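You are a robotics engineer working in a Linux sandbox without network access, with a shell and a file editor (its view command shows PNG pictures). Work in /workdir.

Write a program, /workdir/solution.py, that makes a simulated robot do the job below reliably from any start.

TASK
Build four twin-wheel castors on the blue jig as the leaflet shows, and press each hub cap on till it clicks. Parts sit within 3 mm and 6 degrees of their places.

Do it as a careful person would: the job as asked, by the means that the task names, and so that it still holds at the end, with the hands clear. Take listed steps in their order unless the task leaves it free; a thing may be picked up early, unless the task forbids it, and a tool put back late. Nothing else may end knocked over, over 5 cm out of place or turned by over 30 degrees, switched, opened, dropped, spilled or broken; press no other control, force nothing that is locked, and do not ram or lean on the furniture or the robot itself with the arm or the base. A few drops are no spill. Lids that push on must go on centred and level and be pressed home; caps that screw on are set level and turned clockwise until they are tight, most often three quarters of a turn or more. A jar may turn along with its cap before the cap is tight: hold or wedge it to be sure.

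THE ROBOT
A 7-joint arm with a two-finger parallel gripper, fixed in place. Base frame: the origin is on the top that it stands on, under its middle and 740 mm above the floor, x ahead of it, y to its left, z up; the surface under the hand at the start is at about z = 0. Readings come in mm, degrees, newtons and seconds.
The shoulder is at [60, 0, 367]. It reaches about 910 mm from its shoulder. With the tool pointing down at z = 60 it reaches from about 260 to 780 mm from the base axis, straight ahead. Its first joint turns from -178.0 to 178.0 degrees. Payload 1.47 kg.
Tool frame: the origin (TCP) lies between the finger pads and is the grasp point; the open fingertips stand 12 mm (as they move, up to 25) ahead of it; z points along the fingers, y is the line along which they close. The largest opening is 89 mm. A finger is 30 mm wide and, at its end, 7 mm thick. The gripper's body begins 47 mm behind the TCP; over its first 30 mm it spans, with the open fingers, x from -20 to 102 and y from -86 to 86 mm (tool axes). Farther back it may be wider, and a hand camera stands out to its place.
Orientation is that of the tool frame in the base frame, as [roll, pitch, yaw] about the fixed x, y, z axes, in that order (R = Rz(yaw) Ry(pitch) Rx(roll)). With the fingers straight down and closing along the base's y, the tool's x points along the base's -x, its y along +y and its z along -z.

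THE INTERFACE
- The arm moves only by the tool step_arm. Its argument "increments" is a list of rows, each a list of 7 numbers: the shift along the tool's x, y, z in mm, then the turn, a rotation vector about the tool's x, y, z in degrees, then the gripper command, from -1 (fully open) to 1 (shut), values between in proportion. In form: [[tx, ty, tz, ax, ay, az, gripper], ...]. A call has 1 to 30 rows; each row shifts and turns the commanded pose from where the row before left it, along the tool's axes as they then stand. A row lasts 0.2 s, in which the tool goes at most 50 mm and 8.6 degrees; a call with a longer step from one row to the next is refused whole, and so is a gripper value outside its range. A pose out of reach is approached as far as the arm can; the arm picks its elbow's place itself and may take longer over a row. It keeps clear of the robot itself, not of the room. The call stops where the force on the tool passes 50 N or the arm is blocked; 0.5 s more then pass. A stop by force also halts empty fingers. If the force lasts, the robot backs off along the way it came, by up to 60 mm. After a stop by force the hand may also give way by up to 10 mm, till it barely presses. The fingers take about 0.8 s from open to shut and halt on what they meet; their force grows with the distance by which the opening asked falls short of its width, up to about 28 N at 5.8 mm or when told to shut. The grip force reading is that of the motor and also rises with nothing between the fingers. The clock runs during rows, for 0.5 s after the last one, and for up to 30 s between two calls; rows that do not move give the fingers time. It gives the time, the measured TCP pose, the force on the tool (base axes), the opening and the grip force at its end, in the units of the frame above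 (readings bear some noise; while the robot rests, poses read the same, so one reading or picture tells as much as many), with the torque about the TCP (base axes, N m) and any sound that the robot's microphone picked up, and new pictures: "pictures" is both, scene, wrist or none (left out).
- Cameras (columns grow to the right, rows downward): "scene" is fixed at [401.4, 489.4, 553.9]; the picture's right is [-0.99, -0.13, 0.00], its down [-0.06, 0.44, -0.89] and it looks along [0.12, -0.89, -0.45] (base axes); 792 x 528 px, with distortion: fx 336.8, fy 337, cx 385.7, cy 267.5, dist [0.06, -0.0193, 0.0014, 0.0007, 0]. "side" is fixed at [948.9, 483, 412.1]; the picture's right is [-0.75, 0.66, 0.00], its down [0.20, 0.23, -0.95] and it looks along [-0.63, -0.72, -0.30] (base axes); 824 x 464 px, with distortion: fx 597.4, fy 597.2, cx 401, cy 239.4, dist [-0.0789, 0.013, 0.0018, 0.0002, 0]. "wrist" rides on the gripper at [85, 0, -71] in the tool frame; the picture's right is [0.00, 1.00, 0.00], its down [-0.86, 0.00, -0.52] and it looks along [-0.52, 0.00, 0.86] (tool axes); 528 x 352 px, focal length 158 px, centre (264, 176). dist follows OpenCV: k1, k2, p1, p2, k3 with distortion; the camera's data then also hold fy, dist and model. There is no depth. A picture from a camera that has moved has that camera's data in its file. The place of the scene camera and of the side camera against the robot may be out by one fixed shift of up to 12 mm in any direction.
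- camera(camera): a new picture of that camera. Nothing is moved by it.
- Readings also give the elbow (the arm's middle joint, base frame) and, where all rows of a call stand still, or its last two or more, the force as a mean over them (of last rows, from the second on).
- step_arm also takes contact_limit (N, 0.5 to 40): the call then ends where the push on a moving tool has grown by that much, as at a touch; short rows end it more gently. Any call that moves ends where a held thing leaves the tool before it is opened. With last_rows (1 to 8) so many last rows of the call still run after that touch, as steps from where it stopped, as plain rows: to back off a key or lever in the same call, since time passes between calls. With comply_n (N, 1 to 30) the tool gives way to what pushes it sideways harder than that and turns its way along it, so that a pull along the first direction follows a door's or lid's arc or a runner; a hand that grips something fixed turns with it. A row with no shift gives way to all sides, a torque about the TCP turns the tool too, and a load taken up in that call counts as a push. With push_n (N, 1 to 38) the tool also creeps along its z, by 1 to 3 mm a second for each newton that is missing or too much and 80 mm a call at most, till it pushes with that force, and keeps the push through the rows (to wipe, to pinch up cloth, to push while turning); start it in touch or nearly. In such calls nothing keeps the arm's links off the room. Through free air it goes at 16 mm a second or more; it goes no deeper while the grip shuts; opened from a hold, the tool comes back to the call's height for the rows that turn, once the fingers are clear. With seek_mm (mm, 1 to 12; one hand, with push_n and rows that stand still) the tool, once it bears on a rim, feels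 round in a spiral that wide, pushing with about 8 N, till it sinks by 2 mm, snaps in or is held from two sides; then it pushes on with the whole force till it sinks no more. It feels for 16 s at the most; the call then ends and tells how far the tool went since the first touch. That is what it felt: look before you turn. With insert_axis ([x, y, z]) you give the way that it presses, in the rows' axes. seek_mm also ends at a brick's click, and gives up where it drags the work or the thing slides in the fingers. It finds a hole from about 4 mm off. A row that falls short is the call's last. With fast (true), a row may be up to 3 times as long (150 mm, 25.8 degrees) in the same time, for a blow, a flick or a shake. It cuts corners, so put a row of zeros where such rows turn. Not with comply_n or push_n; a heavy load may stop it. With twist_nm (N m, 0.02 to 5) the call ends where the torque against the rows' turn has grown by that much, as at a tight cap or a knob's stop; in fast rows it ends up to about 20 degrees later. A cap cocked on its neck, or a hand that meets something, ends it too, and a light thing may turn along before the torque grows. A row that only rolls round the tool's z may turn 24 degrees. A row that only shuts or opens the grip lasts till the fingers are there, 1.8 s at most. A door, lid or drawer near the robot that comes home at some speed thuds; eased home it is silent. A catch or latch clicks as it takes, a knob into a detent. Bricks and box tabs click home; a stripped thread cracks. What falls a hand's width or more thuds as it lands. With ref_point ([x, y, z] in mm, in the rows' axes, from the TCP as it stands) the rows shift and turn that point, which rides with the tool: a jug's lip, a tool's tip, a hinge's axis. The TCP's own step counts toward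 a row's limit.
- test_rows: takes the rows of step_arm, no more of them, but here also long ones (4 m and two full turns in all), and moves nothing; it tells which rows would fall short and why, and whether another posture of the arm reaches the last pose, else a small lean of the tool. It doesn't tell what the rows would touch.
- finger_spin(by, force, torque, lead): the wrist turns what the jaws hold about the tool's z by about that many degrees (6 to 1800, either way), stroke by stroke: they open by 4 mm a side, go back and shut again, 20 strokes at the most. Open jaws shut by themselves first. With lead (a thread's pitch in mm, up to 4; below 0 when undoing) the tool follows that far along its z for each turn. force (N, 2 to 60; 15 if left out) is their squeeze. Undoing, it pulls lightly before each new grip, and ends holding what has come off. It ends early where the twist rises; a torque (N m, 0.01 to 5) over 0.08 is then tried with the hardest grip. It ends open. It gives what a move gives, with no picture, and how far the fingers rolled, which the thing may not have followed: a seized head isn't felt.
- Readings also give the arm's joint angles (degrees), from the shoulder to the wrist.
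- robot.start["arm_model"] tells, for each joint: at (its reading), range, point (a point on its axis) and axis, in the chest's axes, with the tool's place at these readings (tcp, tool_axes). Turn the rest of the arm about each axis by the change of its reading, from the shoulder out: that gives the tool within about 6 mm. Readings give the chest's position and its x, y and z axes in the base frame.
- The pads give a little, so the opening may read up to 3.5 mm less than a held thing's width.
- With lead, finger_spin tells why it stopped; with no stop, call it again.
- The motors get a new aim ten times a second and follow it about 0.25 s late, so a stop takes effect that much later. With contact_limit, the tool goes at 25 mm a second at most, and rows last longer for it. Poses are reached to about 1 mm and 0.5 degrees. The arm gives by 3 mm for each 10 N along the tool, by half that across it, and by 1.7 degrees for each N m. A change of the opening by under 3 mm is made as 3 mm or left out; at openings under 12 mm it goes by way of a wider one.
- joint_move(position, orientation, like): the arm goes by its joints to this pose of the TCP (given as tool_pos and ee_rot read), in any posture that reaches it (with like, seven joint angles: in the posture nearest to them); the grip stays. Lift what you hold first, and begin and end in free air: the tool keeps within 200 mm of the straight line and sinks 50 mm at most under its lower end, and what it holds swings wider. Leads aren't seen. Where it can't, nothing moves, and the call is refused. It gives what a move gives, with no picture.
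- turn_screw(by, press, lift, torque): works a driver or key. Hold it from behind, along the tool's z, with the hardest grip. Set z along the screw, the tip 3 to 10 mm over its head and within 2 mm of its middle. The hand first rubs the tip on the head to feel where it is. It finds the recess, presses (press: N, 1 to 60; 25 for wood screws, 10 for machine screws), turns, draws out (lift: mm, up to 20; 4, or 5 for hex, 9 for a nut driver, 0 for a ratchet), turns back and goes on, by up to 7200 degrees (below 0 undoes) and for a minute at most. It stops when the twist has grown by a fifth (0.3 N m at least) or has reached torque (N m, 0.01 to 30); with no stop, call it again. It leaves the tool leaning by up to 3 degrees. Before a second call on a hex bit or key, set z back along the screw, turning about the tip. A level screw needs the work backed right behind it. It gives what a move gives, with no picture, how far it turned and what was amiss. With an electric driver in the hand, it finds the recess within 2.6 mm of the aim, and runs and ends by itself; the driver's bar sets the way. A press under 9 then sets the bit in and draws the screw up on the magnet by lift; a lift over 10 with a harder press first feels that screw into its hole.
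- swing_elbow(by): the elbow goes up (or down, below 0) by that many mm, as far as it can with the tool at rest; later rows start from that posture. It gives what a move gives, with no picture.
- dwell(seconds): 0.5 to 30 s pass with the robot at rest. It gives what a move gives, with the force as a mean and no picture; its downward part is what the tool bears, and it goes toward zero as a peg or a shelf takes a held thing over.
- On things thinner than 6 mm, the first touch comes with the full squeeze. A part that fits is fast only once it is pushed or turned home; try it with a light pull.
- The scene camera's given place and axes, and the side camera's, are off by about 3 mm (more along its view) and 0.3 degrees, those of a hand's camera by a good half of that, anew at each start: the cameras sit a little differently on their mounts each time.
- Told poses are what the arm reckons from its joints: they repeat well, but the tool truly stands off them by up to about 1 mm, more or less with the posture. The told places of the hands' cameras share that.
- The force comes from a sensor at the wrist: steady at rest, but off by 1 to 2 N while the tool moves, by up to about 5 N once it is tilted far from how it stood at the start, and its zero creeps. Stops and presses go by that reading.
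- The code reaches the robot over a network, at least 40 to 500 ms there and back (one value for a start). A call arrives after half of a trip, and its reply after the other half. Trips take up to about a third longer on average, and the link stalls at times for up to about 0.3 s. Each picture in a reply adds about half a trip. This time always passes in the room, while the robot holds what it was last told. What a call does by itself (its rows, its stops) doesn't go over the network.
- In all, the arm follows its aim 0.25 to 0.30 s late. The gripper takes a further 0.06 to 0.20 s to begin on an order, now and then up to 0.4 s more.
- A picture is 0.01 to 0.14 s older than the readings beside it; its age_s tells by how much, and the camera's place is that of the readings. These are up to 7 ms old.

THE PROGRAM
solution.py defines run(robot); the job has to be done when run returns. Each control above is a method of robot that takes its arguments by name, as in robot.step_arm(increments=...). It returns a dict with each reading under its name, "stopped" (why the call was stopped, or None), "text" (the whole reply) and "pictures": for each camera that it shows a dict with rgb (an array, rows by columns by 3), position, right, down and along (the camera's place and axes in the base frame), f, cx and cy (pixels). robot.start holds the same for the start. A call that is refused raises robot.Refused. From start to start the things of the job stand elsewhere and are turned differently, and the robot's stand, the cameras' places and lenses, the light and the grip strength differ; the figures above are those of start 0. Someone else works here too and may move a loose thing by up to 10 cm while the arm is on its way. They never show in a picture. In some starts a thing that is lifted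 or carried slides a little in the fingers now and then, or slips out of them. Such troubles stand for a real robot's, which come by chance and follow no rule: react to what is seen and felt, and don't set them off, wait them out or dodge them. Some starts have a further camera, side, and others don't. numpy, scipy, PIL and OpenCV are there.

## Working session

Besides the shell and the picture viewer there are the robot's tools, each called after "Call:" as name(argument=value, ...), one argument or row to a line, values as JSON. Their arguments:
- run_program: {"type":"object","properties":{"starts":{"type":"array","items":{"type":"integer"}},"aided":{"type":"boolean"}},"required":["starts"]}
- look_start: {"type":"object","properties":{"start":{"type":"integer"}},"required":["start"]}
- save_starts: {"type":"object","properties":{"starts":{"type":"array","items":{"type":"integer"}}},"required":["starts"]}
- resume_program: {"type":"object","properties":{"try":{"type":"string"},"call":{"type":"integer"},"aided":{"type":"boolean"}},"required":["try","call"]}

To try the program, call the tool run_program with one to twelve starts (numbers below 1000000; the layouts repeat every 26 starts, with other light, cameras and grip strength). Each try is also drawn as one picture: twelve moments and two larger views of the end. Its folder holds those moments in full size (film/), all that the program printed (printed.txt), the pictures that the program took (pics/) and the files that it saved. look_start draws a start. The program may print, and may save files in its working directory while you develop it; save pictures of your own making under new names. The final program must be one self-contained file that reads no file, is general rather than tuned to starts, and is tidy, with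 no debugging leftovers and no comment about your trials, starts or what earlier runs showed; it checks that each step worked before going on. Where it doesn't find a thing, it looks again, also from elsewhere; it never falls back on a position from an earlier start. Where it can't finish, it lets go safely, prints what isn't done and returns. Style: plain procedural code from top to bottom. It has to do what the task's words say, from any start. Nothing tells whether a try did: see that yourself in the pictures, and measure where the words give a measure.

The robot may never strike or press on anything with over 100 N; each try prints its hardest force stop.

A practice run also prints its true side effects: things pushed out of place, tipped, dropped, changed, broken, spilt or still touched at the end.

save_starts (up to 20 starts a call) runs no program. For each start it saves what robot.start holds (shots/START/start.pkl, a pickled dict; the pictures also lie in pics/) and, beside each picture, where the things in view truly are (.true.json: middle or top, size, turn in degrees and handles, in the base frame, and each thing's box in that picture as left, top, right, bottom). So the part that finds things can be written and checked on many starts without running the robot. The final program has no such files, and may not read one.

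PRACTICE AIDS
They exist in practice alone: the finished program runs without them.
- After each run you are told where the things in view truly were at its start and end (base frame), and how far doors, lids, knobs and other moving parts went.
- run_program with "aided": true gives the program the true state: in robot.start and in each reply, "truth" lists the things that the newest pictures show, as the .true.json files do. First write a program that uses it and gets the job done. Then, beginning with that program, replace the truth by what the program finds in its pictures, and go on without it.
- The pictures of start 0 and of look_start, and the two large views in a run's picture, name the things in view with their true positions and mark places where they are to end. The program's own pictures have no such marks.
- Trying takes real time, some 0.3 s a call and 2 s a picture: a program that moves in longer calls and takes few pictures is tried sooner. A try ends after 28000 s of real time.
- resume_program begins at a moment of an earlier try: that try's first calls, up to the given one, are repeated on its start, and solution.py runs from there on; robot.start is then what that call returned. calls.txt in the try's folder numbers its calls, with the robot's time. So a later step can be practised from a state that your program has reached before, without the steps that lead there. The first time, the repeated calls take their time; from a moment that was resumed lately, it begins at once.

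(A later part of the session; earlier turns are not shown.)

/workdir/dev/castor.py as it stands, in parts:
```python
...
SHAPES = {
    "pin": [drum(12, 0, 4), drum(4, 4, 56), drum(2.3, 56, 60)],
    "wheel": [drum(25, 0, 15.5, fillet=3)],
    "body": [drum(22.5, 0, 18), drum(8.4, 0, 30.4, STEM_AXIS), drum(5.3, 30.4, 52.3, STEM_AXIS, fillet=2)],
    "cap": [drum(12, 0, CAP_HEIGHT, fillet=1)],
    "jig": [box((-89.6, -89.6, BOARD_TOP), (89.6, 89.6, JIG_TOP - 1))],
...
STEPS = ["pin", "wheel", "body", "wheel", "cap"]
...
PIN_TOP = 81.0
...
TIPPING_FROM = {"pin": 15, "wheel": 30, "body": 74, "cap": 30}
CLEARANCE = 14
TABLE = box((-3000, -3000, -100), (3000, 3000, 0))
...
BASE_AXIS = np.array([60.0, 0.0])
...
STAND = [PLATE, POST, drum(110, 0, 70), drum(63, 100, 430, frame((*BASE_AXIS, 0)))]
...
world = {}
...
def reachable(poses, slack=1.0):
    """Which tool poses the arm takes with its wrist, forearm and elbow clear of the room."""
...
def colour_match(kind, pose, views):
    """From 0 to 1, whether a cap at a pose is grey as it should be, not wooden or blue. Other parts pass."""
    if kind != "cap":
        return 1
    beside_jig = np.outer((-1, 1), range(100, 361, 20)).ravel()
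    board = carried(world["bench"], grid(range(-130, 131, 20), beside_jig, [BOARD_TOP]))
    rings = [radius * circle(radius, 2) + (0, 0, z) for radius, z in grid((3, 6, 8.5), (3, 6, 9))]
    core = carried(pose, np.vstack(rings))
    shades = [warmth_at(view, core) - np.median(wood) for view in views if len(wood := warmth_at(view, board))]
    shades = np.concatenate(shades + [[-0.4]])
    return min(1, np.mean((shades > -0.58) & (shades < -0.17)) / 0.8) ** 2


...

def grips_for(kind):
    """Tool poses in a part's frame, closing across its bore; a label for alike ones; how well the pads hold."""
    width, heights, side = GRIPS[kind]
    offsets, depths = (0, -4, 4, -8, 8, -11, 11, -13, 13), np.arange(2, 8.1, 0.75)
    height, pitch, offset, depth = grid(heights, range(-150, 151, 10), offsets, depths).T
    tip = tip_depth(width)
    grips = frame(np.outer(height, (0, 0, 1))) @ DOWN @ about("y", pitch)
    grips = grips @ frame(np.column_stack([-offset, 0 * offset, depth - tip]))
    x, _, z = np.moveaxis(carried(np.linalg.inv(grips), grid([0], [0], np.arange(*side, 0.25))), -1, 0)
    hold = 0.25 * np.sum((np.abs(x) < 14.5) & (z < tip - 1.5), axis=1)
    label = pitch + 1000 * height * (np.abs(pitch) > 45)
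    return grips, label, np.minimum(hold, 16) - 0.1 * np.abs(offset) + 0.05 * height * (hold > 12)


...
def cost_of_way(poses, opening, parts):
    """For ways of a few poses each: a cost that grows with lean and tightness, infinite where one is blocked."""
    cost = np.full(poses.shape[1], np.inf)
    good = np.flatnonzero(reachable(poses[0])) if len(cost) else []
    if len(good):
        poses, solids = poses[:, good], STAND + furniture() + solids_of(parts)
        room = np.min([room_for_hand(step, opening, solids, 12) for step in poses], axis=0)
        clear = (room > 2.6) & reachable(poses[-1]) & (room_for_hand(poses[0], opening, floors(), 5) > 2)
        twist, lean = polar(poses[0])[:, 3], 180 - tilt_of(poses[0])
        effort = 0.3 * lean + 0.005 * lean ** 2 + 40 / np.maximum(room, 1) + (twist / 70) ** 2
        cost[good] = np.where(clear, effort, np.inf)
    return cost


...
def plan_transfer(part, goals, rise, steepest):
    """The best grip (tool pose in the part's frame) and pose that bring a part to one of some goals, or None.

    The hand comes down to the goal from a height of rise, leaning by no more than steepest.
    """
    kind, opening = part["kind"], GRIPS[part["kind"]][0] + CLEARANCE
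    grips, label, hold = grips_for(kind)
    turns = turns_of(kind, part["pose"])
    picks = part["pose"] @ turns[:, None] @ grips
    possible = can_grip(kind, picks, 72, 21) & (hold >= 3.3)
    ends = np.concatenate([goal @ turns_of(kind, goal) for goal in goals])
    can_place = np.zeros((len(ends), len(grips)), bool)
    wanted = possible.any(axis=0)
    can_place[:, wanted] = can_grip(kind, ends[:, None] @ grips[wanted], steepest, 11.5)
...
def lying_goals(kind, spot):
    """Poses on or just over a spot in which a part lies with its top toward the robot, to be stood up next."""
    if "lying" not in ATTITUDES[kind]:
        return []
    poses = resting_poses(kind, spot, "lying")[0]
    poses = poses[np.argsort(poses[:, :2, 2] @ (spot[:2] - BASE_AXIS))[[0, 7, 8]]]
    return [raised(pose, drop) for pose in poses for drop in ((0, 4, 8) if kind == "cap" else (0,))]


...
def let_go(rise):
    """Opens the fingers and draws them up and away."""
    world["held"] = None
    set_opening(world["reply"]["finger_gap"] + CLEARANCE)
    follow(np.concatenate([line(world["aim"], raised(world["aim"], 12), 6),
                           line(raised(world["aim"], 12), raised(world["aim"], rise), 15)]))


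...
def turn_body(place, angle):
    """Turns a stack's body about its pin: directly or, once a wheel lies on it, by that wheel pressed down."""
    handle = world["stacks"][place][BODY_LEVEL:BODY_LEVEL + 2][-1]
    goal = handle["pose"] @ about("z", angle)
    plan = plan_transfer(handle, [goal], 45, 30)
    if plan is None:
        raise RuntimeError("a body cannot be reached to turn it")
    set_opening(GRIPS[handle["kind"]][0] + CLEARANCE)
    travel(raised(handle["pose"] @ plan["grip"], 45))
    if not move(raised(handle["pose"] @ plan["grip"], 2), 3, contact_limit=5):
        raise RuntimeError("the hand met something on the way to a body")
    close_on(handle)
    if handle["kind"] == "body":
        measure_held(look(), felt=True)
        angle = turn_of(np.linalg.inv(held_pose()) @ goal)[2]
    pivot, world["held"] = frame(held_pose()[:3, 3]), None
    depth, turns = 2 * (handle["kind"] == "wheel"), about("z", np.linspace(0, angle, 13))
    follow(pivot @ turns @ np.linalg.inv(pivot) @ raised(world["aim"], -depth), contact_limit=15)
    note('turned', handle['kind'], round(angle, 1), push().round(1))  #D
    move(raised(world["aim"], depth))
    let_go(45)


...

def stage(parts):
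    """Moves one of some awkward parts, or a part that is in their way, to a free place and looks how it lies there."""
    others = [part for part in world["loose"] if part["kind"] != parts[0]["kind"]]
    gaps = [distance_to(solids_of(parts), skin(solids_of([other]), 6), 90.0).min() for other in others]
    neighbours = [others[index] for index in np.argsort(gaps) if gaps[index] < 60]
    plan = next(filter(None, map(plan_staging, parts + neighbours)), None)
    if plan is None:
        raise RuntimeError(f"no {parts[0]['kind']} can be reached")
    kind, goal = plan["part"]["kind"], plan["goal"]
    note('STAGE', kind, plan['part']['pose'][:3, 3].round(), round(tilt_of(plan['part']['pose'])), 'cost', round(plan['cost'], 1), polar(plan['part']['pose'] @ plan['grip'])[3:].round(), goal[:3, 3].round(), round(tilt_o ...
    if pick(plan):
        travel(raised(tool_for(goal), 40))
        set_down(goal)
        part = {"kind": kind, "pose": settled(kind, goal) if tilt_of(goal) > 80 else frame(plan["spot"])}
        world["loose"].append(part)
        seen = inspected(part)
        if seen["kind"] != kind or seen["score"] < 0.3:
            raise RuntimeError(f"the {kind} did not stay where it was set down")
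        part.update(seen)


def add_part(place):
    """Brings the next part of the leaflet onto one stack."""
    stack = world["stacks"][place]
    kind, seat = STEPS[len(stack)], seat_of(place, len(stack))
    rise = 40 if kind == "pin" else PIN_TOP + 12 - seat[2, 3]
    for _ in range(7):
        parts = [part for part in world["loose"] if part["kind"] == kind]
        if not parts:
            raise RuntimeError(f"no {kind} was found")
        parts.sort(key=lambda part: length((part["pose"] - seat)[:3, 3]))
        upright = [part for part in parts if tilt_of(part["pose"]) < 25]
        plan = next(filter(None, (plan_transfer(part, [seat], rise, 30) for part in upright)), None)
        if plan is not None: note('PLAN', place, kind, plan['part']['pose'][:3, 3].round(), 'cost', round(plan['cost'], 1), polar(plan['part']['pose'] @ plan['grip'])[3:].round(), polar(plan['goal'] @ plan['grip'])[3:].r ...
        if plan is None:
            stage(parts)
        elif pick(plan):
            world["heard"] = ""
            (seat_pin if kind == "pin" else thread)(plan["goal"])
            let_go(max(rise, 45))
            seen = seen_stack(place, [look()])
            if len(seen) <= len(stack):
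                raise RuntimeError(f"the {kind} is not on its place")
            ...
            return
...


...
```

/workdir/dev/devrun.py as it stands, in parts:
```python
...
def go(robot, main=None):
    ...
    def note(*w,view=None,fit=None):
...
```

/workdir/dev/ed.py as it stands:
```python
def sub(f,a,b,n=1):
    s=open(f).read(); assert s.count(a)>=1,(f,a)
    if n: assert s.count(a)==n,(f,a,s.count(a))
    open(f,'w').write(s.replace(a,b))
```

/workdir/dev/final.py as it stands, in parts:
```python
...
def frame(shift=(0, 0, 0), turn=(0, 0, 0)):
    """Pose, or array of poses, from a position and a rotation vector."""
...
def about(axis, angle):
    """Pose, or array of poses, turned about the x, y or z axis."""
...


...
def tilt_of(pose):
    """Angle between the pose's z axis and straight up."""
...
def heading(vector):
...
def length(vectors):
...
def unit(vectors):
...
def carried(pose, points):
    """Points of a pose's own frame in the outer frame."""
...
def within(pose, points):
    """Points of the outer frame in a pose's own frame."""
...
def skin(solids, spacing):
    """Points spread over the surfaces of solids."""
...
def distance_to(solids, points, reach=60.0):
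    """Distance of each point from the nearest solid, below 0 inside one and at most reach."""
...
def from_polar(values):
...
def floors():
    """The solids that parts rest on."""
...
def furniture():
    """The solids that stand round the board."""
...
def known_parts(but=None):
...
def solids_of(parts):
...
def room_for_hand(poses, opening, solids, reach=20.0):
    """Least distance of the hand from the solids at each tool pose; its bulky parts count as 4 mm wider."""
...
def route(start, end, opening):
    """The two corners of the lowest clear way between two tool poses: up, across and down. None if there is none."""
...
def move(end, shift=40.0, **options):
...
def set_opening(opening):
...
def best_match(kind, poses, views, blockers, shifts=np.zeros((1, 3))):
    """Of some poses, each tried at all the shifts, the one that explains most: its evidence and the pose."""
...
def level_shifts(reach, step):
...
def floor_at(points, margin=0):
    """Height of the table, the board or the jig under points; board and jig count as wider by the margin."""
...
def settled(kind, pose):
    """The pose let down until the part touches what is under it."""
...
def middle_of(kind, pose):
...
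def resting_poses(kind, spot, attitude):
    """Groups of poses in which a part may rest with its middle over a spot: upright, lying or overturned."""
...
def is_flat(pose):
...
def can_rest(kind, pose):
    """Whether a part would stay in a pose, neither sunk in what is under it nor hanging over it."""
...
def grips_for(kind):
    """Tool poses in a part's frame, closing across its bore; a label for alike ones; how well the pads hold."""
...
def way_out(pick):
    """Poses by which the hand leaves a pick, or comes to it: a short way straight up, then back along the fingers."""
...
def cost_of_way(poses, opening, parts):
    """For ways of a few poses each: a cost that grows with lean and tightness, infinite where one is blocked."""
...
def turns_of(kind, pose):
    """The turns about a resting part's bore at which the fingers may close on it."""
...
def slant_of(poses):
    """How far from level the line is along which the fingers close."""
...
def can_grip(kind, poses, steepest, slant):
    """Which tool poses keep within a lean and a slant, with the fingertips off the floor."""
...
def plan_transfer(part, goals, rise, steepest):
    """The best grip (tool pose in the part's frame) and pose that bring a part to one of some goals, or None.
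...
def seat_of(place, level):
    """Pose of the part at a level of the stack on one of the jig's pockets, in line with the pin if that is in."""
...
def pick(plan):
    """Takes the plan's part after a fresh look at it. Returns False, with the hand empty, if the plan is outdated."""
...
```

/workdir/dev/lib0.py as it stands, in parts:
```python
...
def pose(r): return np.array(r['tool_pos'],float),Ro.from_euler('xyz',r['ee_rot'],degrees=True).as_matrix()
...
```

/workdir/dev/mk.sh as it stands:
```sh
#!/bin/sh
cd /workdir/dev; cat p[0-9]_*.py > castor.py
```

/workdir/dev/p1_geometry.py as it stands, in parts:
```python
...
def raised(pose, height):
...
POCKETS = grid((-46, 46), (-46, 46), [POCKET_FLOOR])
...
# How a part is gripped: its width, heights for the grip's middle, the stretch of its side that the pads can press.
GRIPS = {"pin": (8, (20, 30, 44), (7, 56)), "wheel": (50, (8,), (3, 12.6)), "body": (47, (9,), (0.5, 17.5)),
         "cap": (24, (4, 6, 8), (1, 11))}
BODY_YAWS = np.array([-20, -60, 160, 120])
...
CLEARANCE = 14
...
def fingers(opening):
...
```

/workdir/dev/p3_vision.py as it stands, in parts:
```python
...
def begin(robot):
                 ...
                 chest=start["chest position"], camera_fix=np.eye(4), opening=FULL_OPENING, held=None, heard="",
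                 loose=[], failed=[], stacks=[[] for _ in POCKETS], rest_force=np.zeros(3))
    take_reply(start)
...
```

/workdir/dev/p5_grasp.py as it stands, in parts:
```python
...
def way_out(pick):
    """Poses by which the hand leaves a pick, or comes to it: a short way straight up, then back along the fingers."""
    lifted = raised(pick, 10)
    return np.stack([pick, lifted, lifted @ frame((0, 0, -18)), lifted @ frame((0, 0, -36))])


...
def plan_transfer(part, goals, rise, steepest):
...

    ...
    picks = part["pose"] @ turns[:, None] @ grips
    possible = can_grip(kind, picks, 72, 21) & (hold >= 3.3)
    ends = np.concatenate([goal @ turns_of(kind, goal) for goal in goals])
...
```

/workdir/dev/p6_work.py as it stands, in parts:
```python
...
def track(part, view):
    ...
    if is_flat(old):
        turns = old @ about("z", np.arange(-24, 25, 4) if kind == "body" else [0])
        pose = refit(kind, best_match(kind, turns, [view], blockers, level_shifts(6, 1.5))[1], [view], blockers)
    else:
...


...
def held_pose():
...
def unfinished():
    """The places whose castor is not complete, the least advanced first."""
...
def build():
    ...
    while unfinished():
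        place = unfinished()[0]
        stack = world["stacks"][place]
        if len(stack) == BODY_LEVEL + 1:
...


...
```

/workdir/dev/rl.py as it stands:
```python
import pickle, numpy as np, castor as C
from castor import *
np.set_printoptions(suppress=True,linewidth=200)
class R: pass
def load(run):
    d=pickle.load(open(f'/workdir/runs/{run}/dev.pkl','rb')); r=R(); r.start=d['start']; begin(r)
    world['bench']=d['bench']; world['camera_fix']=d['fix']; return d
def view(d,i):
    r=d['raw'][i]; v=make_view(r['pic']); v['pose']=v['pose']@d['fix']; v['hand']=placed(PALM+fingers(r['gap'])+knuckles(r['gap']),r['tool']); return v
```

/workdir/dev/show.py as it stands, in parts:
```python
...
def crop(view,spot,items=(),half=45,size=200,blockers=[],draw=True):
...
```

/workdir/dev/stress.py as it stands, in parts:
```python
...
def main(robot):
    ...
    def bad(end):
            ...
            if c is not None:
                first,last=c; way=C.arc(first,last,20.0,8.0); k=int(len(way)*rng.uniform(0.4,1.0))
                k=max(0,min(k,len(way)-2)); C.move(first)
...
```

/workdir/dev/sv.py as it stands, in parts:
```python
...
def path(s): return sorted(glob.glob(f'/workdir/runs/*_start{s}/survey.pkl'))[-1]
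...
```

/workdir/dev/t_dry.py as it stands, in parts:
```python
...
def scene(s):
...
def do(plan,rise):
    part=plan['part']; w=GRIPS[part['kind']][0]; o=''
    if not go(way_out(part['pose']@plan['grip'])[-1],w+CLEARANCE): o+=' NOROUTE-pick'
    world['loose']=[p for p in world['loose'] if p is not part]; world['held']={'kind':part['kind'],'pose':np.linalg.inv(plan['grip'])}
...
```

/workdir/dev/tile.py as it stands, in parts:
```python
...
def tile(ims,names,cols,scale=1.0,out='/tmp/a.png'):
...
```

View /tmp/a.png

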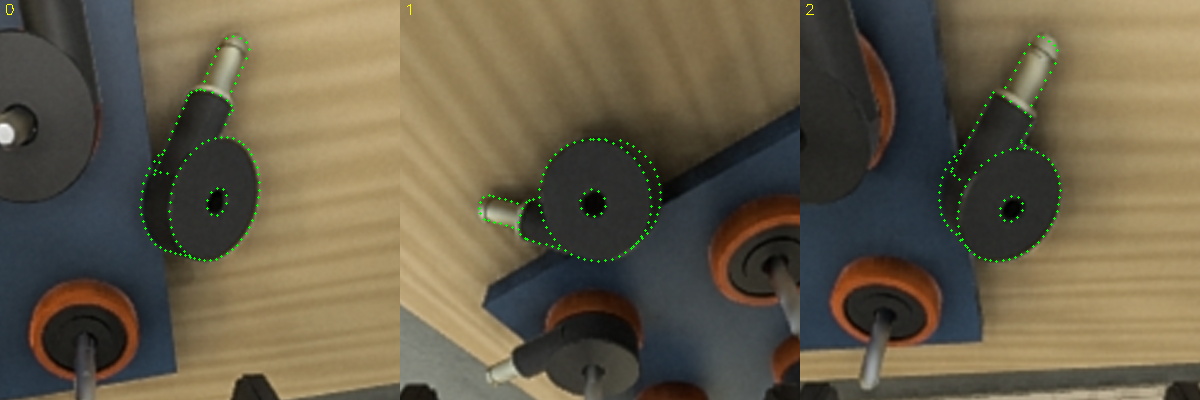

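```bash
cd /workdir/dev && cat > t_stuck5.py <<'EOF'
from rl import *
import show,tile
d=load('032_start68'); kind='body'
n,loose=d['stocks'][-1]; world['loose']=loose; world['stacks']=d['stacks']; world['aim']=from_polar(np.array([0,400,300,0,0,0.]))
part=[p for p in loose if p['kind']==kind][0]; pose=part['pose']
grips,label,hold=grips_for(kind); turns=turns_of(kind,pose); op=61
picks=pose@turns[:,None]@grips
def wo(pick):
    up=unit(np.array([0,0,1.])-pick[...,2:3,1]*pick[...,:3,1]); lifted=frame(10*up)@pick
    return np.stack([pick, lifted, lifted @ frame((0, 0, -18)), lifted @ frame((0, 0, -36))])
for r in range(4):
    poss=can_grip(kind,picks[r],72,40)&(hold>=3.3); o=[]
    for v in np.unique(label):
        ch=poss&(label==v)
        if ch.any():
            c=np.argmax(hold*ch); p=picks[r,c][None]
            o.append((int(v%1000 if v%1000<500 else v%1000-1000),round(float(cost_of_way(way_out(p),op,known_parts())[0]),0),round(float(cost_of_way(wo(p),op,known_parts())[0]),0),round(float(room_for_hand(p,op,floors())[0]),1),round(float(room_for_hand(p,op,solids_of(known_parts(part)))[0]),1)))
    print(r,slant_of(picks[r,0]).round(),poss.sum(),o)
d=load('032_start64'); ims=[]
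old=[p for p in [s for s in d['stocks'] if s[0]<153][-1][1] if p['kind']=='body' and tilt_of(p['pose'])>90][0]['pose']
for i in (152,153,154,156,157,189):
    v=view(d,i); a=np.arange(-24,25,4)
    ev=[round(float(best_match('body',old[None]@about('z',t),[v],[],level_shifts(6,1.5))[0])) for t in a]; print(i,ev)
    ims.append(show.crop(v,middle_of('body',old),[('body',old)],half=70,size=300))
tile.tile(ims,range(6),6)
EOF
OMP_NUM_THREADS=1 python t_stuck5.py
```

```text
0 25.0 0 []
1 28.0 0 []
2 25.0 0 []
3 28.0 0 []
152 [40, 36, 36, 34, 38, 37, 39, 37, 39, 37, 40, 37, 40]
153 [33, 34, 35, 40, 41, 43, 43, 44, 40, 40, 40, 42, 41]
154 [41, 40, 39, 39, 39, 40, 42, 43, 41, 42, 39, 42, 40]
156 [31, 33, 30, 36, 34, 43, 49, 48, 36, 36, 31, 31, 30]
157 [31, 26, 32, 31, 35, 43, 56, 43, 36, 34, 30, 28, 32]
189 [39, 42, 37, 37, 39, 40, 41, 40, 37, 38, 35, 39, 39]
```

View /tmp/a.png

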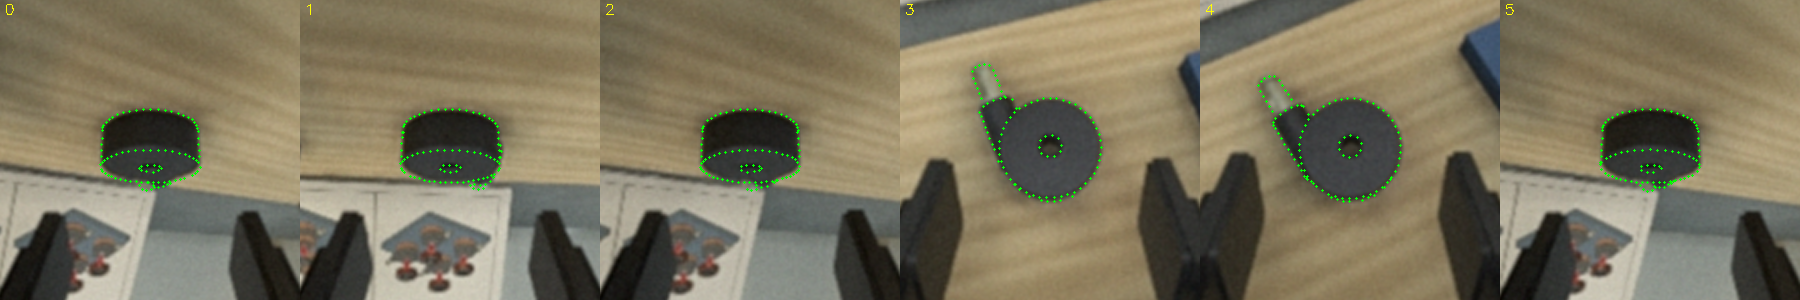

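```bash
cd /workdir/dev && sed -i "s/^d=load('032_start68'); kind='body'/d=load('032_start68'); kind='body'; GRIPS['body']=(47,(5,9,13),(0.5,17.5))/" t_stuck5.py && sed -i "/^d=load('032_start64')/,\$d" t_stuck5.py && OMP_NUM_THREADS=1 python t_stuck5.py
```

```text
0 25.0 44 [(-150, 38.0, 33.0, 4.4, 12.5), (-140, 45.0, 40.0, 4.3, 11.6), (-130, 53.0, 49.0, 4.5, 10.8), (100, inf, inf, -17.2, -2.6), (110, inf, inf, -5.8, -3.7), (120, 39.0, 37.0, 4.9, 5.2), (130, 32.0, 28.0, 5.1, 16.6), (140, 28.0, 23.0, 4.8, 16.3), (150, 23.0, 19.0, 4.7, 16.0)]
1 28.0 0 []
2 25.0 44 [(-150, 24.0, 20.0, 4.7, 16.0), (-140, 28.0, 23.0, 4.8, 16.3), (-130, 32.0, 28.0, 5.1, 16.6), (-120, 39.0, 34.0, 4.9, 13.1), (-110, inf, inf, 4.6, 2.7), (-100, inf, inf, 4.8, -3.8), (130, inf, inf, -15.9, 10.8), (140, inf, inf, -4.9, 11.6), (150, 39.0, 35.0, 4.4, 12.5)]
3 28.0 0 []
```

```bash
cd /workdir/dev && cat > /tmp/e3.py <<'EOF'
import sys; sys.path.insert(0,'/workdir/dev')
from ed import sub
sub('p1_geometry.py','''GRIPS = {"pin": (8, (20, 30, 44), (7, 56)), "wheel": (50, (8,), (3, 12.6)), "body": (47, (9,), (0.5, 17.5)),
''','''GRIPS = {"pin": (8, (20, 30, 44), (7, 56)), "wheel": (50, (8,), (3, 12.6)), "body": (47, (5, 9, 13), (0.5, 17.5)),
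''')
sub('p5_grasp.py','can_grip(kind, picks, 72, 21)','can_grip(kind, picks, 72, 33)')
sub('p5_grasp.py','''    """Poses by which the hand leaves a pick, or comes to it: a short way straight up, then back along the fingers."""
    lifted = raised(pick, 10)
''','''    """Poses by which the hand leaves a pick, or comes to it: a short way up along the pads, then straight back."""
    lifted = frame(10 * unit((0, 0, 1) - pick[..., 2:3, 1] * pick[..., :3, 1])) @ pick
''')
sub('p6_work.py','''        turns = old @ about("z", np.arange(-24, 25, 4) if kind == "body" else [0])
''','''        turns = old @ about("z", np.arange(-24, 25, 4) if kind == "body" and old[2, 2] > 0 else [0])
''')
EOF
python /tmp/e3.py && ./mk.sh; cd ../runs; grep -H "held thing left" */replies.txt | sed 's/J \[[^]]*\]//' | cut -c1-200
```

```text
020_start10/replies.txt: 694.7 joint pos [538.5, 185.4, 140.4] F [-0.1, 0.2, 0.4]  off [ 3. 14.  0.] stop the held thing left the tool; the commanded pose is now the measured one {}
020_start10/replies.txt:1050.6 joint pos [554.8, 109.5, 133.7] F [1.5, -4.5, 0.9]  off [ 6.  4. -0.] stop the held thing left the tool; the commanded pose is now the measured one {'heard': 'thud'}
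020_start17/replies.txt: 816.9 joint pos [366.8, 146.4, 103.8] F [-0.2, 0.3, -0.2]  off [ 0. -0.  0.] stop the held thing left the tool; the commanded pose is now the measured one {}
021_start27/replies.txt: 591.5 rows 5 {} pos [333.8, -155.9, 80.9] F [0.3, -0.2, -0.1] gap 4.4  stop stopped in row 5: the held thing left the tool; the commanded pose is now the measured one {'stoppe
021_start43/replies.txt: 154.5 joint pos [222.2, -276.6, 119.8] F [0.5, 2.1, -1.9]  off [-7.  6.  0.] stop the held thing left the tool; the commanded pose is now the measured one {}
025_start32/replies.txt: 723.4 joint pos [417.5, 90.7, 102.1] F [0.0, -2.2, 0.1]  off [ 6.  2. -0.] stop the held thing left the tool; the commanded pose is now the measured one {}
025_start41/replies.txt: 161.6 joint pos [241.4, 135.5, 125.8] F [0.2, 0.1, 0.2]  off [1. 1. 1.] stop the held thing left the tool; the commanded pose is now the measured one {}
025_start41/replies.txt: 510.1 rows 5 {} pos [362.7, 603.6, 67.7] F [0.2, 0.3, -0.5] gap 0.0  stop stopped in row 5: the held thing left the tool; the commanded pose is now the measured one {'stopped 
025_start41/replies.txt:1772.8 joint pos [80.5, 453.1, 74.7] F [0.4, 0.3, -0.9]  off [ 1. -0. -1.] stop the held thing left the tool; the commanded pose is now the measured one {}
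026_start34/replies.txt: 607.3 joint pos [219.7, -364.5, 140.5] F [-0.1, -0.8, -0.4]  off [-7.  4. -5.] stop the held thing left the tool; the commanded pose is now the measured one {'heard': 'thud'}
031_start57/replies.txt: 919.8 rows 5 {} pos [345.9, -73.3, 80.6] F [0.3, 0.0, 0.8] gap 0.0  stop stopped in row 5: the held thing left the tool; the commanded pose is now the measured one {'stopped i
```

```bash
cd /workdir/dev && sed -i "s/^for run,kind in .*/for run,kind in (('032_start68','body'),):/" t_stuck3.py && OMP_NUM_THREADS=1 python t_stuck3.py; sed -i 's/rng.uniform(0.4,1.0)/rng.uniform(0.05,1.0)/' stress.py; cp stress.py ../solution.py; cp /tmp/dry.txt /tmp/dry0.txt; OMP_NUM_THREADS=1 python t_dry.py > /tmp/dry.txt 2>&1; diff <(sed 's/ [0-9]*s$//' /tmp/dry0.txt) <(sed 's/ [0-9]*s$//' /tmp/dry.txt) | cut -c1-160
```

```text
032_start68 body [ -2. 109.  36.] t151 [89, 43, 27] -> [-200.  -21.   52.] t74 [14, -11, 45] drop -0.0 cost 97 0.8s [90. 90. 90.]
032_start68 upright
3c3
<   stage cap [138. 373.   7.] t37 [4, -7, -25] -> [-260.   42.    6.] t30 [-3, -2, -30] cost 49
---
>   stage cap [138. 373.   7.] t37 [4, -7, -25] -> [-260.   42.    6.] t30 [-3, -2, -30] cost 48
15c15
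<   stage wheel [-145. -128.    7.] t16 [28, -6, 39] -> [-200. -317.   12.] t30 [-3, 1, 20] cost 59
---
>   stage wheel [-145. -128.    7.] t16 [28, -6, 39] -> [-200. -317.   12.] t30 [-3, 1, 20] cost 60
43c43
<   stage wheel [-145.  168.    7.] t17 [40, -16, 32] -> [-200. -117.   12.] t30 [-3, 1, 20] cost 50
---
>   stage wheel [-145.  168.    7.] t17 [40, -16, 32] -> [-200. -117.   12.] t30 [-3, 1, 20] cost 49
```

```bash
cd /workdir/dev && cat > t_mc.py <<'EOF'
from t_dry import *
def setup(seed):
    rng=np.random.default_rng(seed); s=int(rng.integers(26)); scene(s); n=int(rng.integers(20))
    for k in range(n+1):
        level,place=divmod(k,4); kind=STEPS[level]; seat=seat_of(place,level)
        p=min((p for p in world['loose'] if p['kind']==kind),key=lambda p:length((p['pose']-seat)[:3,3])+300*(tilt_of(p['pose'])>25))
        world['loose']=[q for q in world['loose'] if q is not p]
        if k<n: world['stacks'][place].append({'kind':kind,'pose':seat})
    for _ in range(500):
        u=rng.uniform(); spot=p['pose'][:3,3]*u+seat[:3,3]*(1-u)+rng.normal(0,45,3); spot[2]=14
        att={'pin':['lying']*4+['upright'],'wheel':['upright']*3+['lying'],'body':['upright','overturned'],'cap':['upright','lying','overturned']}[kind]
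        att=att[rng.integers(len(att))]
        G=resting_poses(kind,spot,att); g=G[rng.integers(len(G))]; pose=g[rng.integers(len(g))]
        if kind=='body': pose=pose@about('z',rng.uniform(0,45))
        if not can_rest(kind,pose): continue
        pts=carried(pose,skin(SHAPES[kind],3))
        if distance_to(STAND+furniture()+solids_of(known_parts()),pts).min()<0.5 or distance_to(floors(),pts).min()<-1.5: continue
        if att=='lying' and np.ptp(floor_at(pts))>0 and np.mean(floor_at(pts)==floor_at(pts).max())<0.6: continue
        break
    part={'kind':kind,'pose':pose}; world['loose'].append(part)
    return s,n,part,seat
def one(seed):
    s,n,part,seat=setup(seed); kind=part['kind']; level=n//4; rise=40 if kind=='pin' else PIN_TOP+12-seat[2,3]
    head=f"{seed} L{s} n{n} {kind} {within(world['bench'],middle_of(kind,part['pose'])).round()} t{tilt_of(part['pose']):.0f} r{length(part['pose'][:2,3]-BASE_AXIS):.0f} h{heading(part['pose'][:2,2])-heading(world['bench'][:2,0]):.0f}"
    steps=''
    for it in range(7):
        if tilt_of(part['pose'])<25 and plan_transfer(part,[seat],rise,30): return 'OK '+head+' '+steps
        parts=[part]; others = [q for q in world["loose"] if q["kind"] != kind]
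        gaps = [distance_to(solids_of(parts), skin(solids_of([other]), 6), 90.0).min() for other in others]
        neighbours = [others[index] for index in np.argsort(gaps) if gaps[index] < 60]
        plan = next(filter(None, map(plan_staging, parts + neighbours)), None)
        if plan is None: return 'FAIL '+head+' '+steps
        q=plan['part']; g=plan['goal']; steps+=f" {q['kind']}>{tilt_of(g):.0f}"
        q['pose']=settled(q['kind'],g) if tilt_of(g)>80 else frame(plan['spot'])
    return 'LOOP '+head+' '+steps
if __name__=='__main__':
    a=list(map(int,sys.argv[1:]))
    with Pool(2) as p:
        for o in p.imap(one,range(*a) if len(a)==2 else a): print(o,flush=True)
EOF
time OMP_NUM_THREADS=1 timeout 560 python t_mc.py 0 300 > /tmp/mc.txt 2>&1; cut -d' ' -f1 /tmp/mc.txt | sort | uniq -c; grep -v ^OK /tmp/mc.txt
```

```text
     16 FAIL
      1 LOOP
    283 OK
FAIL 25 L13 n3 pin [ 22. -56.  33.] t99 r470 h60  wheel>0
FAIL 33 L22 n8 body [ -11. -116.   18.] t180 r214 h-90 
FAIL 67 L20 n8 body [ -7. -13.  34.] t0 r404 h90 
LOOP 93 L24 n19 cap [ 114. -147.   15.] t180 r335 h-90  cap>180 cap>180 cap>180 cap>180 cap>180 cap>180 cap>180
FAIL 97 L3 n13 wheel [-1. -3. 33.] t0 r276 h-0 
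FAIL 112 L5 n2 pin [ -99. -271.   17.] t99 r184 h170  wheel>0
FAIL 126 L7 n0 pin [-138. -126.   17.] t99 r126 h145  wheel>30 wheel>0
FAIL 128 L18 n13 wheel [-114.  261.   34.] t90 r124 h-100 
FAIL 152 L17 n4 wheel [-80. -62.  50.] t90 r162 h-80 
FAIL 163 L11 n16 cap [-23. -12.  31.] t0 r383 h45 
FAIL 167 L19 n2 pin [  33. -175.   17.] t99 r269 h120  wheel>0 wheel>0 body>0
FAIL 176 L5 n18 cap [ 35. -10.  37.] t90 r301 h120 
FAIL 229 L13 n17 cap [ 50. 101.  21.] t90 r348 h-70 
FAIL 245 L25 n8 body [ 92. -22.  34.] t180 r345 h0 
FAIL 249 L18 n18 cap [  83. -379.   13.] t54 r768 h-117 
FAIL 274 L13 n19 cap [-16. -71.  31.] t180 r449 h-90 
FAIL 284 L6 n12 wheel [-175. -107.   25.] t90 r135 h-70 
real	6m18.689s
user	11m4.870s
sys	1m2.990s
```

```bash
cd /workdir/dev && F=$(grep -v ^OK /tmp/mc.txt | awk '{print $2}' | tr '\n' ' '); echo $F > /tmp/F; cp castor.py /tmp/castor_keep.py
try(){ echo "== $1"; cp /tmp/castor_keep.py castor.py; sed -i "$2" castor.py; OMP_NUM_THREADS=1 python t_mc.py $F 2>&1 | awk '{printf "%s:%s ", $2, $1} END {print ""}' | sed 's/[0-9]*:FAIL //g'; }
try clearance8 's/^CLEARANCE = 14/CLEARANCE = 8/'
try room0 's/clear = (room > 2.6)/clear = (room > 0)/'
try both 's/^CLEARANCE = 14/CLEARANCE = 8/; s/clear = (room > 2.6)/clear = (room > 0)/'
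./mk.sh
```

```text
== clearance8
93:LOOP 
== room0
25:OK 67:OK 93:LOOP 97:OK 176:OK 
== both
25:OK 67:OK 93:LOOP 97:OK 163:OK 167:OK 229:OK 
```

```bash
cd /workdir/dev && cat > /tmp/e4.py <<'EOF'
import sys; sys.path.insert(0,'/workdir/dev')
from ed import sub
sub('p5_grasp.py','range(-150, 151, 10), offsets','range(-180, 180, 10), offsets')
sub('p5_grasp.py','''    return [raised(pose, drop) for pose in poses for drop in ((0, 4, 8) if kind == "cap" else (0,))]
''','''    if kind != "cap":
        return list(poses)
    return [raised(settled(kind, pose @ about("y", tilt)), drop) for pose in poses for tilt in (0, 10) for drop in (0, 6)]
''')
EOF
python /tmp/e4.py; ./mk.sh; F=$(cat /tmp/F); cp castor.py /tmp/castor_keep.py
try(){ echo "== $1"; cp /tmp/castor_keep.py castor.py; sed -i "$2" castor.py; OMP_NUM_THREADS=1 python t_mc.py $F 2>&1 | cut -c1-110; }
try base 's/xxx/xxx/' | grep -v FAIL
try both 's/^CLEARANCE = 14/CLEARANCE = 8/; s/clear = (room > 2.6)/clear = (room > 0)/'
./mk.sh
```

```text
== base
OK 93 L24 n19 cap [ 114. -147.   15.] t180 r335 h-90  cap>180 cap>100 cap>30
== both
OK 25 L13 n3 pin [ 22. -56.  33.] t99 r470 h60  pin>99 pin>15
FAIL 33 L22 n8 body [ -11. -116.   18.] t180 r214 h-90 
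OK 67 L20 n8 body [ -7. -13.  34.] t0 r404 h90 
OK 93 L24 n19 cap [ 114. -147.   15.] t180 r335 h-90  cap>180 cap>100 cap>30
OK 97 L3 n13 wheel [-1. -3. 33.] t0 r276 h-0 
FAIL 112 L5 n2 pin [ -99. -271.   17.] t99 r184 h170  wheel>0
FAIL 126 L7 n0 pin [-138. -126.   17.] t99 r126 h145  wheel>30 wheel>0
FAIL 128 L18 n13 wheel [-114.  261.   34.] t90 r124 h-100 
FAIL 152 L17 n4 wheel [-80. -62.  50.] t90 r162 h-80 
OK 163 L11 n16 cap [-23. -12.  31.] t0 r383 h45 
OK 167 L19 n2 pin [  33. -175.   17.] t99 r269 h120  pin>99 pin>15
FAIL 176 L5 n18 cap [ 35. -10.  37.] t90 r301 h120 
OK 229 L13 n17 cap [ 50. 101.  21.] t90 r348 h-70  cap>90 cap>30
FAIL 245 L25 n8 body [ 92. -22.  34.] t180 r345 h0 
FAIL 249 L18 n18 cap [  83. -379.   13.] t54 r768 h-117 
FAIL 274 L13 n19 cap [-16. -71.  31.] t180 r449 h-90 
FAIL 284 L6 n12 wheel [-175. -107.   25.] t90 r135 h-70 
```

```bash
cd /workdir/dev && grep -n "CLEARANCE" p[0-9]_*.py | cut -c1-170 && cat > /tmp/e5.py <<'EOF'
import sys; sys.path.insert(0,'/workdir/dev')
from ed import sub
sub('p1_geometry.py','CLEARANCE = 14\n','')
sub('p5_grasp.py','''def grips_for(kind):''','''def opening_for(kind):
    """How wide the fingers stand as they come to a part or leave it."""
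    return GRIPS[kind][0] + (8 if world["cramped"] else 14)


def grips_for(kind):''')
sub('p5_grasp.py','GRIPS[part["kind"]][0] + CLEARANCE','opening_for(part["kind"])')
sub('p5_grasp.py','''        clear = (room > 2.6) & reachable(poses[-1]) & (room_for_hand(poses[0], opening, floors(), 5) > 2)
''','''        clear = (room > (0 if world["cramped"] else 2.6)) & reachable(poses[-1])
        clear &= room_for_hand(poses[0], opening, floors(), 5) > 2
''')
sub('p6_work.py','GRIPS[part["kind"]][0] + CLEARANCE','opening_for(part["kind"])',2)
sub('p6_work.py','GRIPS[handle["kind"]][0] + CLEARANCE','opening_for(handle["kind"])')
sub('p6_work.py','world["reply"]["finger_gap"] + CLEARANCE','world["reply"]["finger_gap"] + 14')
sub('p3_vision.py','loose=[], failed=[], stacks=[[] for _ in POCKETS], rest_force=np.zeros(3))','loose=[], failed=[], stacks=[[] for _ in POCKETS], rest_force=np.zeros(3), cramped=False)')
sub('p6_work.py','''    """Moves one of some awkward parts, or a part that is in their way, to a free place and looks how it lies there."""
''','''    """Moves one of some awkward parts, or a part in their way, to a free place. Tells whether there was a way."""
''')
sub('p6_work.py','''    if plan is None:
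        raise RuntimeError(f"no {parts[0]['kind']} can be reached")
''','''    if plan is None:
        return False
''')
sub('p6_work.py','''        part.update(seen)
''','''        part.update(seen)
    return True
''')
sub('p6_work.py','''    for _ in range(7):
        parts = [part''','''    world["cramped"] = False
    for _ in range(8):
        parts = [part''')
sub('p6_work.py','''            stage(parts)
''','''            staged = stage(parts)
            if world["cramped"] and not staged:
                break
            world["cramped"] = not staged
''')
EOF
python /tmp/e5.py; ./mk.sh; sed -i 's/+CLEARANCE/+14/' t_dry.py; grep -n "CLEARANCE" castor.py; grep -n "def add_part" -A34 p6_work.py | grep -v "#D"
```

```text
p1_geometry.py:192:CLEARANCE = 14
p5_grasp.py:81:    kind, opening = part["kind"], GRIPS[part["kind"]][0] + CLEARANCE
p6_work.py:55:    set_opening(GRIPS[part["kind"]][0] + CLEARANCE)
p6_work.py:122:    set_opening(world["reply"]["finger_gap"] + CLEARANCE)
p6_work.py:256:    set_opening(GRIPS[handle["kind"]][0] + CLEARANCE)
p6_work.py:340:        costs = cost_of_way(way_up(raised(tool_for(goals), 2), 40), GRIPS[part["kind"]][0] + CLEARANCE, known_parts())
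308:def add_part(place):
309-    """Brings the next part of the leaflet onto one stack."""
310-    stack = world["stacks"][place]
311-    kind, seat = STEPS[len(stack)], seat_of(place, len(stack))
312-    rise = 40 if kind == "pin" else PIN_TOP + 12 - seat[2, 3]
313-    world["cramped"] = False
314-    for _ in range(8):
315-        parts = [part for part in world["loose"] if part["kind"] == kind]
316-        if not parts:
317-            raise RuntimeError(f"no {kind} was found")
318-        parts.sort(key=lambda part: length((part["pose"] - seat)[:3, 3]))
319-        upright = [part for part in parts if tilt_of(part["pose"]) < 25]
320-        plan = next(filter(None, (plan_transfer(part, [seat], rise, 30) for part in upright)), None)
322-        if plan is None:
323-            staged = stage(parts)
324-            if world["cramped"] and not staged:
325-                break
326-            world["cramped"] = not staged
327-        elif pick(plan):
328-            world["heard"] = ""
329-            (seat_pin if kind == "pin" else thread)(plan["goal"])
330-            let_go(max(rise, 45))
331-            seen = seen_stack(place, [look()])
332-            if len(seen) <= len(stack):
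333-                raise RuntimeError(f"the {kind} is not on its place")
334-            stack.append(seen[len(stack)])
335-            return
336-    raise RuntimeError(f"no {kind} could be taken")
337-
338-
339-def put_aside():
340-    """Sets the held part down on a free place or, if there is none, on what is under it."""
341-    part = {"kind": world["held"]["kind"], "pose": held_pose()}
342-    turned = about("z", np.arange(0, 360, 15)) @ frame(-middle_of(part["kind"], part["pose"])) @ part["pose"]
```

```bash
cd /workdir/dev && cat > /tmp/e6.py <<'EOF'
import sys; sys.path.insert(0,'/workdir/dev')
from ed import sub
sub('p6_work.py','''    world["cramped"] = False
    for _ in range(8):''','''    for _ in range(8):''')
sub('p6_work.py','''        place = unfinished()[0]
''','''        place, world["cramped"] = unfinished()[0], False
''')
EOF
python /tmp/e6.py; ./mk.sh; cat > stress2.py <<'EOF'
import sys, numpy as np
sys.path.insert(0,'/workdir/dev')
import devrun, castor as C
def main(robot):
    rng=np.random.default_rng(int(abs(sum(robot.start['joint angles']))*1000+robot.start['pictures']['wrist']['rgb'].sum())%2**31)
    due={1,5,7,9,11,13}
    travel=C.travel
    def bad(end):
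        n=len(sum(C.world['stacks'],[]))
        if C.world['held'] is not None and n in due and C.length((end-C.world['aim'])[:3,3])>30:
            due.discard(n); kind=C.world['held']['kind']
            T=[p for p in C.world['loose'] if p['kind'] in('wheel','body') and C.is_flat(p['pose']) and 280<C.length(p['pose'][:2,3]-C.BASE_AXIS)<600]
            for k in rng.permutation(len(T)):
                a=rng.uniform(0,6.28); t=T[k]['pose'][:3,3]+np.array([np.cos(a),np.sin(a),0])*rng.uniform(15,36)+(0,0,rng.uniform(42,60))
                pose=C.frame(t-C.held_pose()[:3,3])@C.world['aim']
                if C.reachable(pose[None])[0] and C.route(C.world['aim'],pose,C.world['reply']['finger_gap']):
                    travel(pose); C.set_opening(C.GRIPS[kind][0]+25)
                    C.note('DROPPED',kind,C.within(C.world['bench'],C.held_pose()[:3,3]).round(),'on',T[k]['kind'],C.within(C.world['bench'],T[k]['pose'][:3,3]).round())
                    C.world['held']=None; C.move(C.raised(pose,50)); C.set_opening(0)
                    raise RuntimeError('test drop '+kind)
        travel(end)
    C.travel=bad
    C.run(robot)
def run(robot): devrun.go(robot,main)
EOF
cp stress2.py ../solution.py
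```

```text
(no output)
```

Call:
run_program(
  starts=[52,58,59],
  aided=true,
)

```text
start 52: the program ran to its end; ended at 2048 s after 1369 calls; force stops 0; side effects: none; picture: runs/033_start52/film.png
truly, at the start (base frame, mm): axle pin middle [660.0, -199.0, 39.0], turned 86.0 degrees; orange wheel middle [471.0, -19.0, 8.0], turned -176.0 degrees; orange wheel middle [525.0, -265.0, 17.0], turned 180.0 degrees; castor body middle [524.0, -362.0, 18.0], turned -180.0 degrees; axle pin middle [45.0, -185.0, 39.0], turned 180.0 degrees; orange wheel middle [275.0, -128.0, 14.0], turned -176.0 degrees; orange wheel middle [232.0, -224.0, 17.0], turned 139.0 degrees; castor body middle [214.0, -362.0, 18.0], turned -180.0 degrees; axle pin middle [736.0, -174.0, 39.0], turned -100.0 degrees; orange wheel middle [630.0, -122.0, 13.0], turned -56.0 degrees; orange wheel middle [639.0, -260.0, 17.0], turned 103.0 degrees; castor body middle [612.0, -362.0, 18.0], turned -180.0 degrees; axle pin middle [45.0, -245.0, 39.0], turned 180.0 degrees; orange wheel middle [133.0, -185.0, 17.0], turned 180.0 degrees; orange wheel middle [133.0, -265.0, 17.0], turned 180.0 degrees; castor body middle [126.0, -362.0, 18.0], turned -180.0 degrees
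truly, at the end (base frame, mm): axle pin middle [459.0, -34.0, 45.0], turned 84.0 degrees; orange wheel middle [471.0, -19.0, 8.0], turned -176.0 degrees; orange wheel middle [525.0, -265.0, 17.0], turned 180.0 degrees; castor body middle [524.0, -362.0, 18.0], turned -180.0 degrees; axle pin middle [324.0, -325.0, 51.0], turned -135.0 degrees; orange wheel middle [275.0, -128.0, 14.0], turned -176.0 degrees; orange wheel middle [232.0, -224.0, 17.0], turned 139.0 degrees; castor body middle [214.0, -362.0, 18.0], turned -180.0 degrees; axle pin middle [416.0, -235.0, 51.0], turned -116.0 degrees; orange wheel middle [630.0, -122.0, 13.0], turned -56.0 degrees; orange wheel middle [639.0, -260.0, 17.0], turned 103.0 degrees; castor body middle [612.0, -362.0, 18.0], turned -180.0 degrees; axle pin middle [324.0, -234.0, 51.0], turned -135.0 degrees; orange wheel middle [133.0, -185.0, 17.0], turned 180.0 degrees; orange wheel middle [133.0, -265.0, 17.0], turned 180.0 degrees; castor body middle [126.0, -362.0, 18.0], turned -180.0 degrees
Setback: test drop pin.
Setback: no pin was found.
Setback: no pin was found.
Setback: no pin was found.
Setback: no pin was found.
Setback: no pin was found.
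Not done: castor 1 lacks wheel, body, wheel, cap.
Not done: castor 2 lacks wheel, body, wheel, cap.
Not done: castor 3 lacks wheel, body, wheel, cap.
Not done: castor 4 lacks pin, wheel, body, wheel, cap.
Not done: the last check of the stems' directions.
stacks [1, 1, 1, 0] cpu 504 views 260 calls 1109

start 58: the program ran to its end; ended at 5049 s after 2939 calls; force stops 0; side effects: castor low2 is still touched; picture: runs/033_start58/film.png
truly, at the start (base frame, mm): axle pin middle [211.0, 335.0, 39.0], turned 99.0 degrees; orange wheel middle [185.0, 125.0, 17.0], turned -90.0 degrees; orange wheel middle [312.0, 322.0, 17.0], turned 114.0 degrees; castor body middle [362.0, 124.0, 18.0], turned -90.0 degrees; axle pin middle [185.0, -355.0, 39.0], turned -90.0 degrees; orange wheel middle [132.0, -157.0, 15.0], turned -178.0 degrees; orange wheel middle [265.0, -185.0, 17.0], turned -90.0 degrees; castor body middle [359.0, -193.0, 18.0], turned 155.0 degrees; axle pin middle [152.0, 334.0, 39.0], turned 114.0 degrees; orange wheel middle [145.0, 244.0, 17.0], turned -155.0 degrees; orange wheel middle [265.0, 207.0, 17.0], turned -90.0 degrees; castor body middle [362.0, 212.0, 18.0], turned -90.0 degrees; axle pin middle [245.0, -355.0, 39.0], turned -90.0 degrees; orange wheel middle [185.0, -267.0, 17.0], turned -90.0 degrees; orange wheel middle [265.0, -267.0, 17.0], turned -90.0 degrees; castor body middle [362.0, -274.0, 18.0], turned -90.0 degrees
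truly, at the end (base frame, mm): axle pin middle [325.0, 17.0, 51.0], turned -135.0 degrees; orange wheel middle [234.0, -76.0, 66.0], turned -115.0 degrees; orange wheel middle [325.0, 17.0, 33.0], turned 55.0 degrees; castor body middle [341.0, 16.0, 50.0], turned -89.0 degrees; axle pin middle [325.0, -76.0, 51.0], turned -26.0 degrees; orange wheel middle [79.0, -343.0, 60.0], turned 140.0 degrees; orange wheel middle [233.0, -77.0, 33.0], turned -77.0 degrees; castor body middle [218.0, -76.0, 50.0], turned 89.0 degrees; axle pin middle [234.0, 16.0, 51.0], turned 39.0 degrees; orange wheel middle [234.0, 15.0, 66.0], turned -10.0 degrees; orange wheel middle [234.0, 16.0, 33.0], turned -121.0 degrees; castor body middle [219.0, 16.0, 50.0], turned 90.0 degrees; axle pin middle [234.0, -77.0, 51.0], turned -62.0 degrees; orange wheel middle [325.0, -76.0, 66.0], turned -103.0 degrees; orange wheel middle [325.0, -75.0, 33.0], turned -45.0 degrees; castor body middle [341.0, -76.0, 50.0], turned -90.0 degrees
Setback: test drop pin.
Setback: test drop wheel.
Setback: test drop wheel.
Setback: the wheel is no longer where it was.
Setback: the wheel did not go onto the pin.
Setback: test drop body.
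Setback: test drop wheel.
Setback: the wheel is no longer where it was.
Setback: the wheel is no longer where it was.
Setback: test drop wheel.
Setback: the wheel is no longer where it was.
Setback: the arm stopped early (stopped in row 2: the held thing left the tool; the commanded pose is now the measured one).
world["aim"], end, shift, shift / 5), **options)
  File "/workdir/dev/castor.py", line 401, in follow
    take_reply(world["robot"].step_arm(increments=rows, **options))
               ~~~~~~~~~~~~~~~~~~~~~~~^^^^^^^^^^^^^^^^^^^^^^^^^^^^
  File "/workdir/dev/devrun.py", line 17, in step_arm
    tick()
    ~~~~^^
  File "/workdir/dev/devrun.py", line 11, in tick
    if count[0]>4200 or time.time()-T0>5000: raise Cap()
                                             ^^^^^^^^^^^
devrun.go.<locals>.Cap

stacks [4, 4, 4, 3] cpu 968 views 530 calls 2410

start 59: the program ran to its end; ended at 3549 s after 2433 calls; force stops 0; side effects: none; picture: runs/033_start59/film.png
truly, at the start (base frame, mm): axle pin middle [541.0, 121.0, 39.0], turned -169.0 degrees; orange wheel middle [295.0, 163.0, 8.0], turned -58.0 degrees; orange wheel middle [417.0, 42.0, 17.0], turned -135.0 degrees; castor body middle [485.0, -27.0, 18.0], turned -135.0 degrees; axle pin middle [21.0, -240.0, 39.0], turned -135.0 degrees; orange wheel middle [163.0, -53.0, 17.0], turned -135.0 degrees; orange wheel middle [181.0, -133.0, 17.0], turned -59.0 degrees; castor body middle [302.0, -245.0, 18.0], turned -139.0 degrees; axle pin middle [477.0, 254.0, 39.0], turned -42.0 degrees; orange wheel middle [419.0, 157.0, 17.0], turned -135.0 degrees; orange wheel middle [475.0, 100.0, 17.0], turned -135.0 degrees; castor body middle [562.0, 38.0, 18.0], turned -55.0 degrees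; axle pin middle [64.0, -283.0, 39.0], turned -135.0 degrees; orange wheel middle [83.0, -178.0, 17.0], turned -135.0 degrees; orange wheel middle [140.0, -235.0, 17.0], turned -135.0 degrees; castor body middle [204.0, -316.0, 18.0], turned 52.0 degrees
truly, at the end (base frame, mm): axle pin middle [383.0, -78.0, 51.0], turned 143.0 degrees; orange wheel middle [383.0, -77.0, 33.0], turned -103.0 degrees; orange wheel middle [383.0, -78.0, 66.0], turned -86.0 degrees; castor body middle [308.0, 0.0, 50.0], turned 45.0 degrees; axle pin middle [318.0, -143.0, 51.0], turned -59.0 degrees; orange wheel middle [318.0, -12.0, 33.0], turned -149.0 degrees; orange wheel middle [253.0, -78.0, 33.0], turned -15.0 degrees; castor body middle [243.0, -66.0, 50.0], turned 45.0 degrees; axle pin middle [318.0, -12.0, 51.0], turned -71.0 degrees; orange wheel middle [318.0, -12.0, 66.0], turned 101.0 degrees; orange wheel middle [318.0, -143.0, 66.0], turned 105.0 degrees; castor body middle [394.0, -89.0, 50.0], turned -133.0 degrees; axle pin middle [253.0, -78.0, 51.0], turned -61.0 degrees; orange wheel middle [253.0, -78.0, 66.0], turned -92.0 degrees; orange wheel middle [318.0, -142.0, 33.0], turned -91.0 degrees; castor body middle [329.0, -154.0, 50.0], turned -134.0 degrees
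Setback: test drop pin.
Setback: test drop wheel.
Setback: the fingers did not close on the wheel.
Setback: test drop wheel.
Setback: the wheel did not go onto the pin.
Setback: test drop body.
Setback: test drop body.
Setback: test drop wheel.
Setback: the wheel did not go onto the pin.
All four castors are built.
stacks [5, 5, 5, 5] cpu 889 views 406 calls 2027
```

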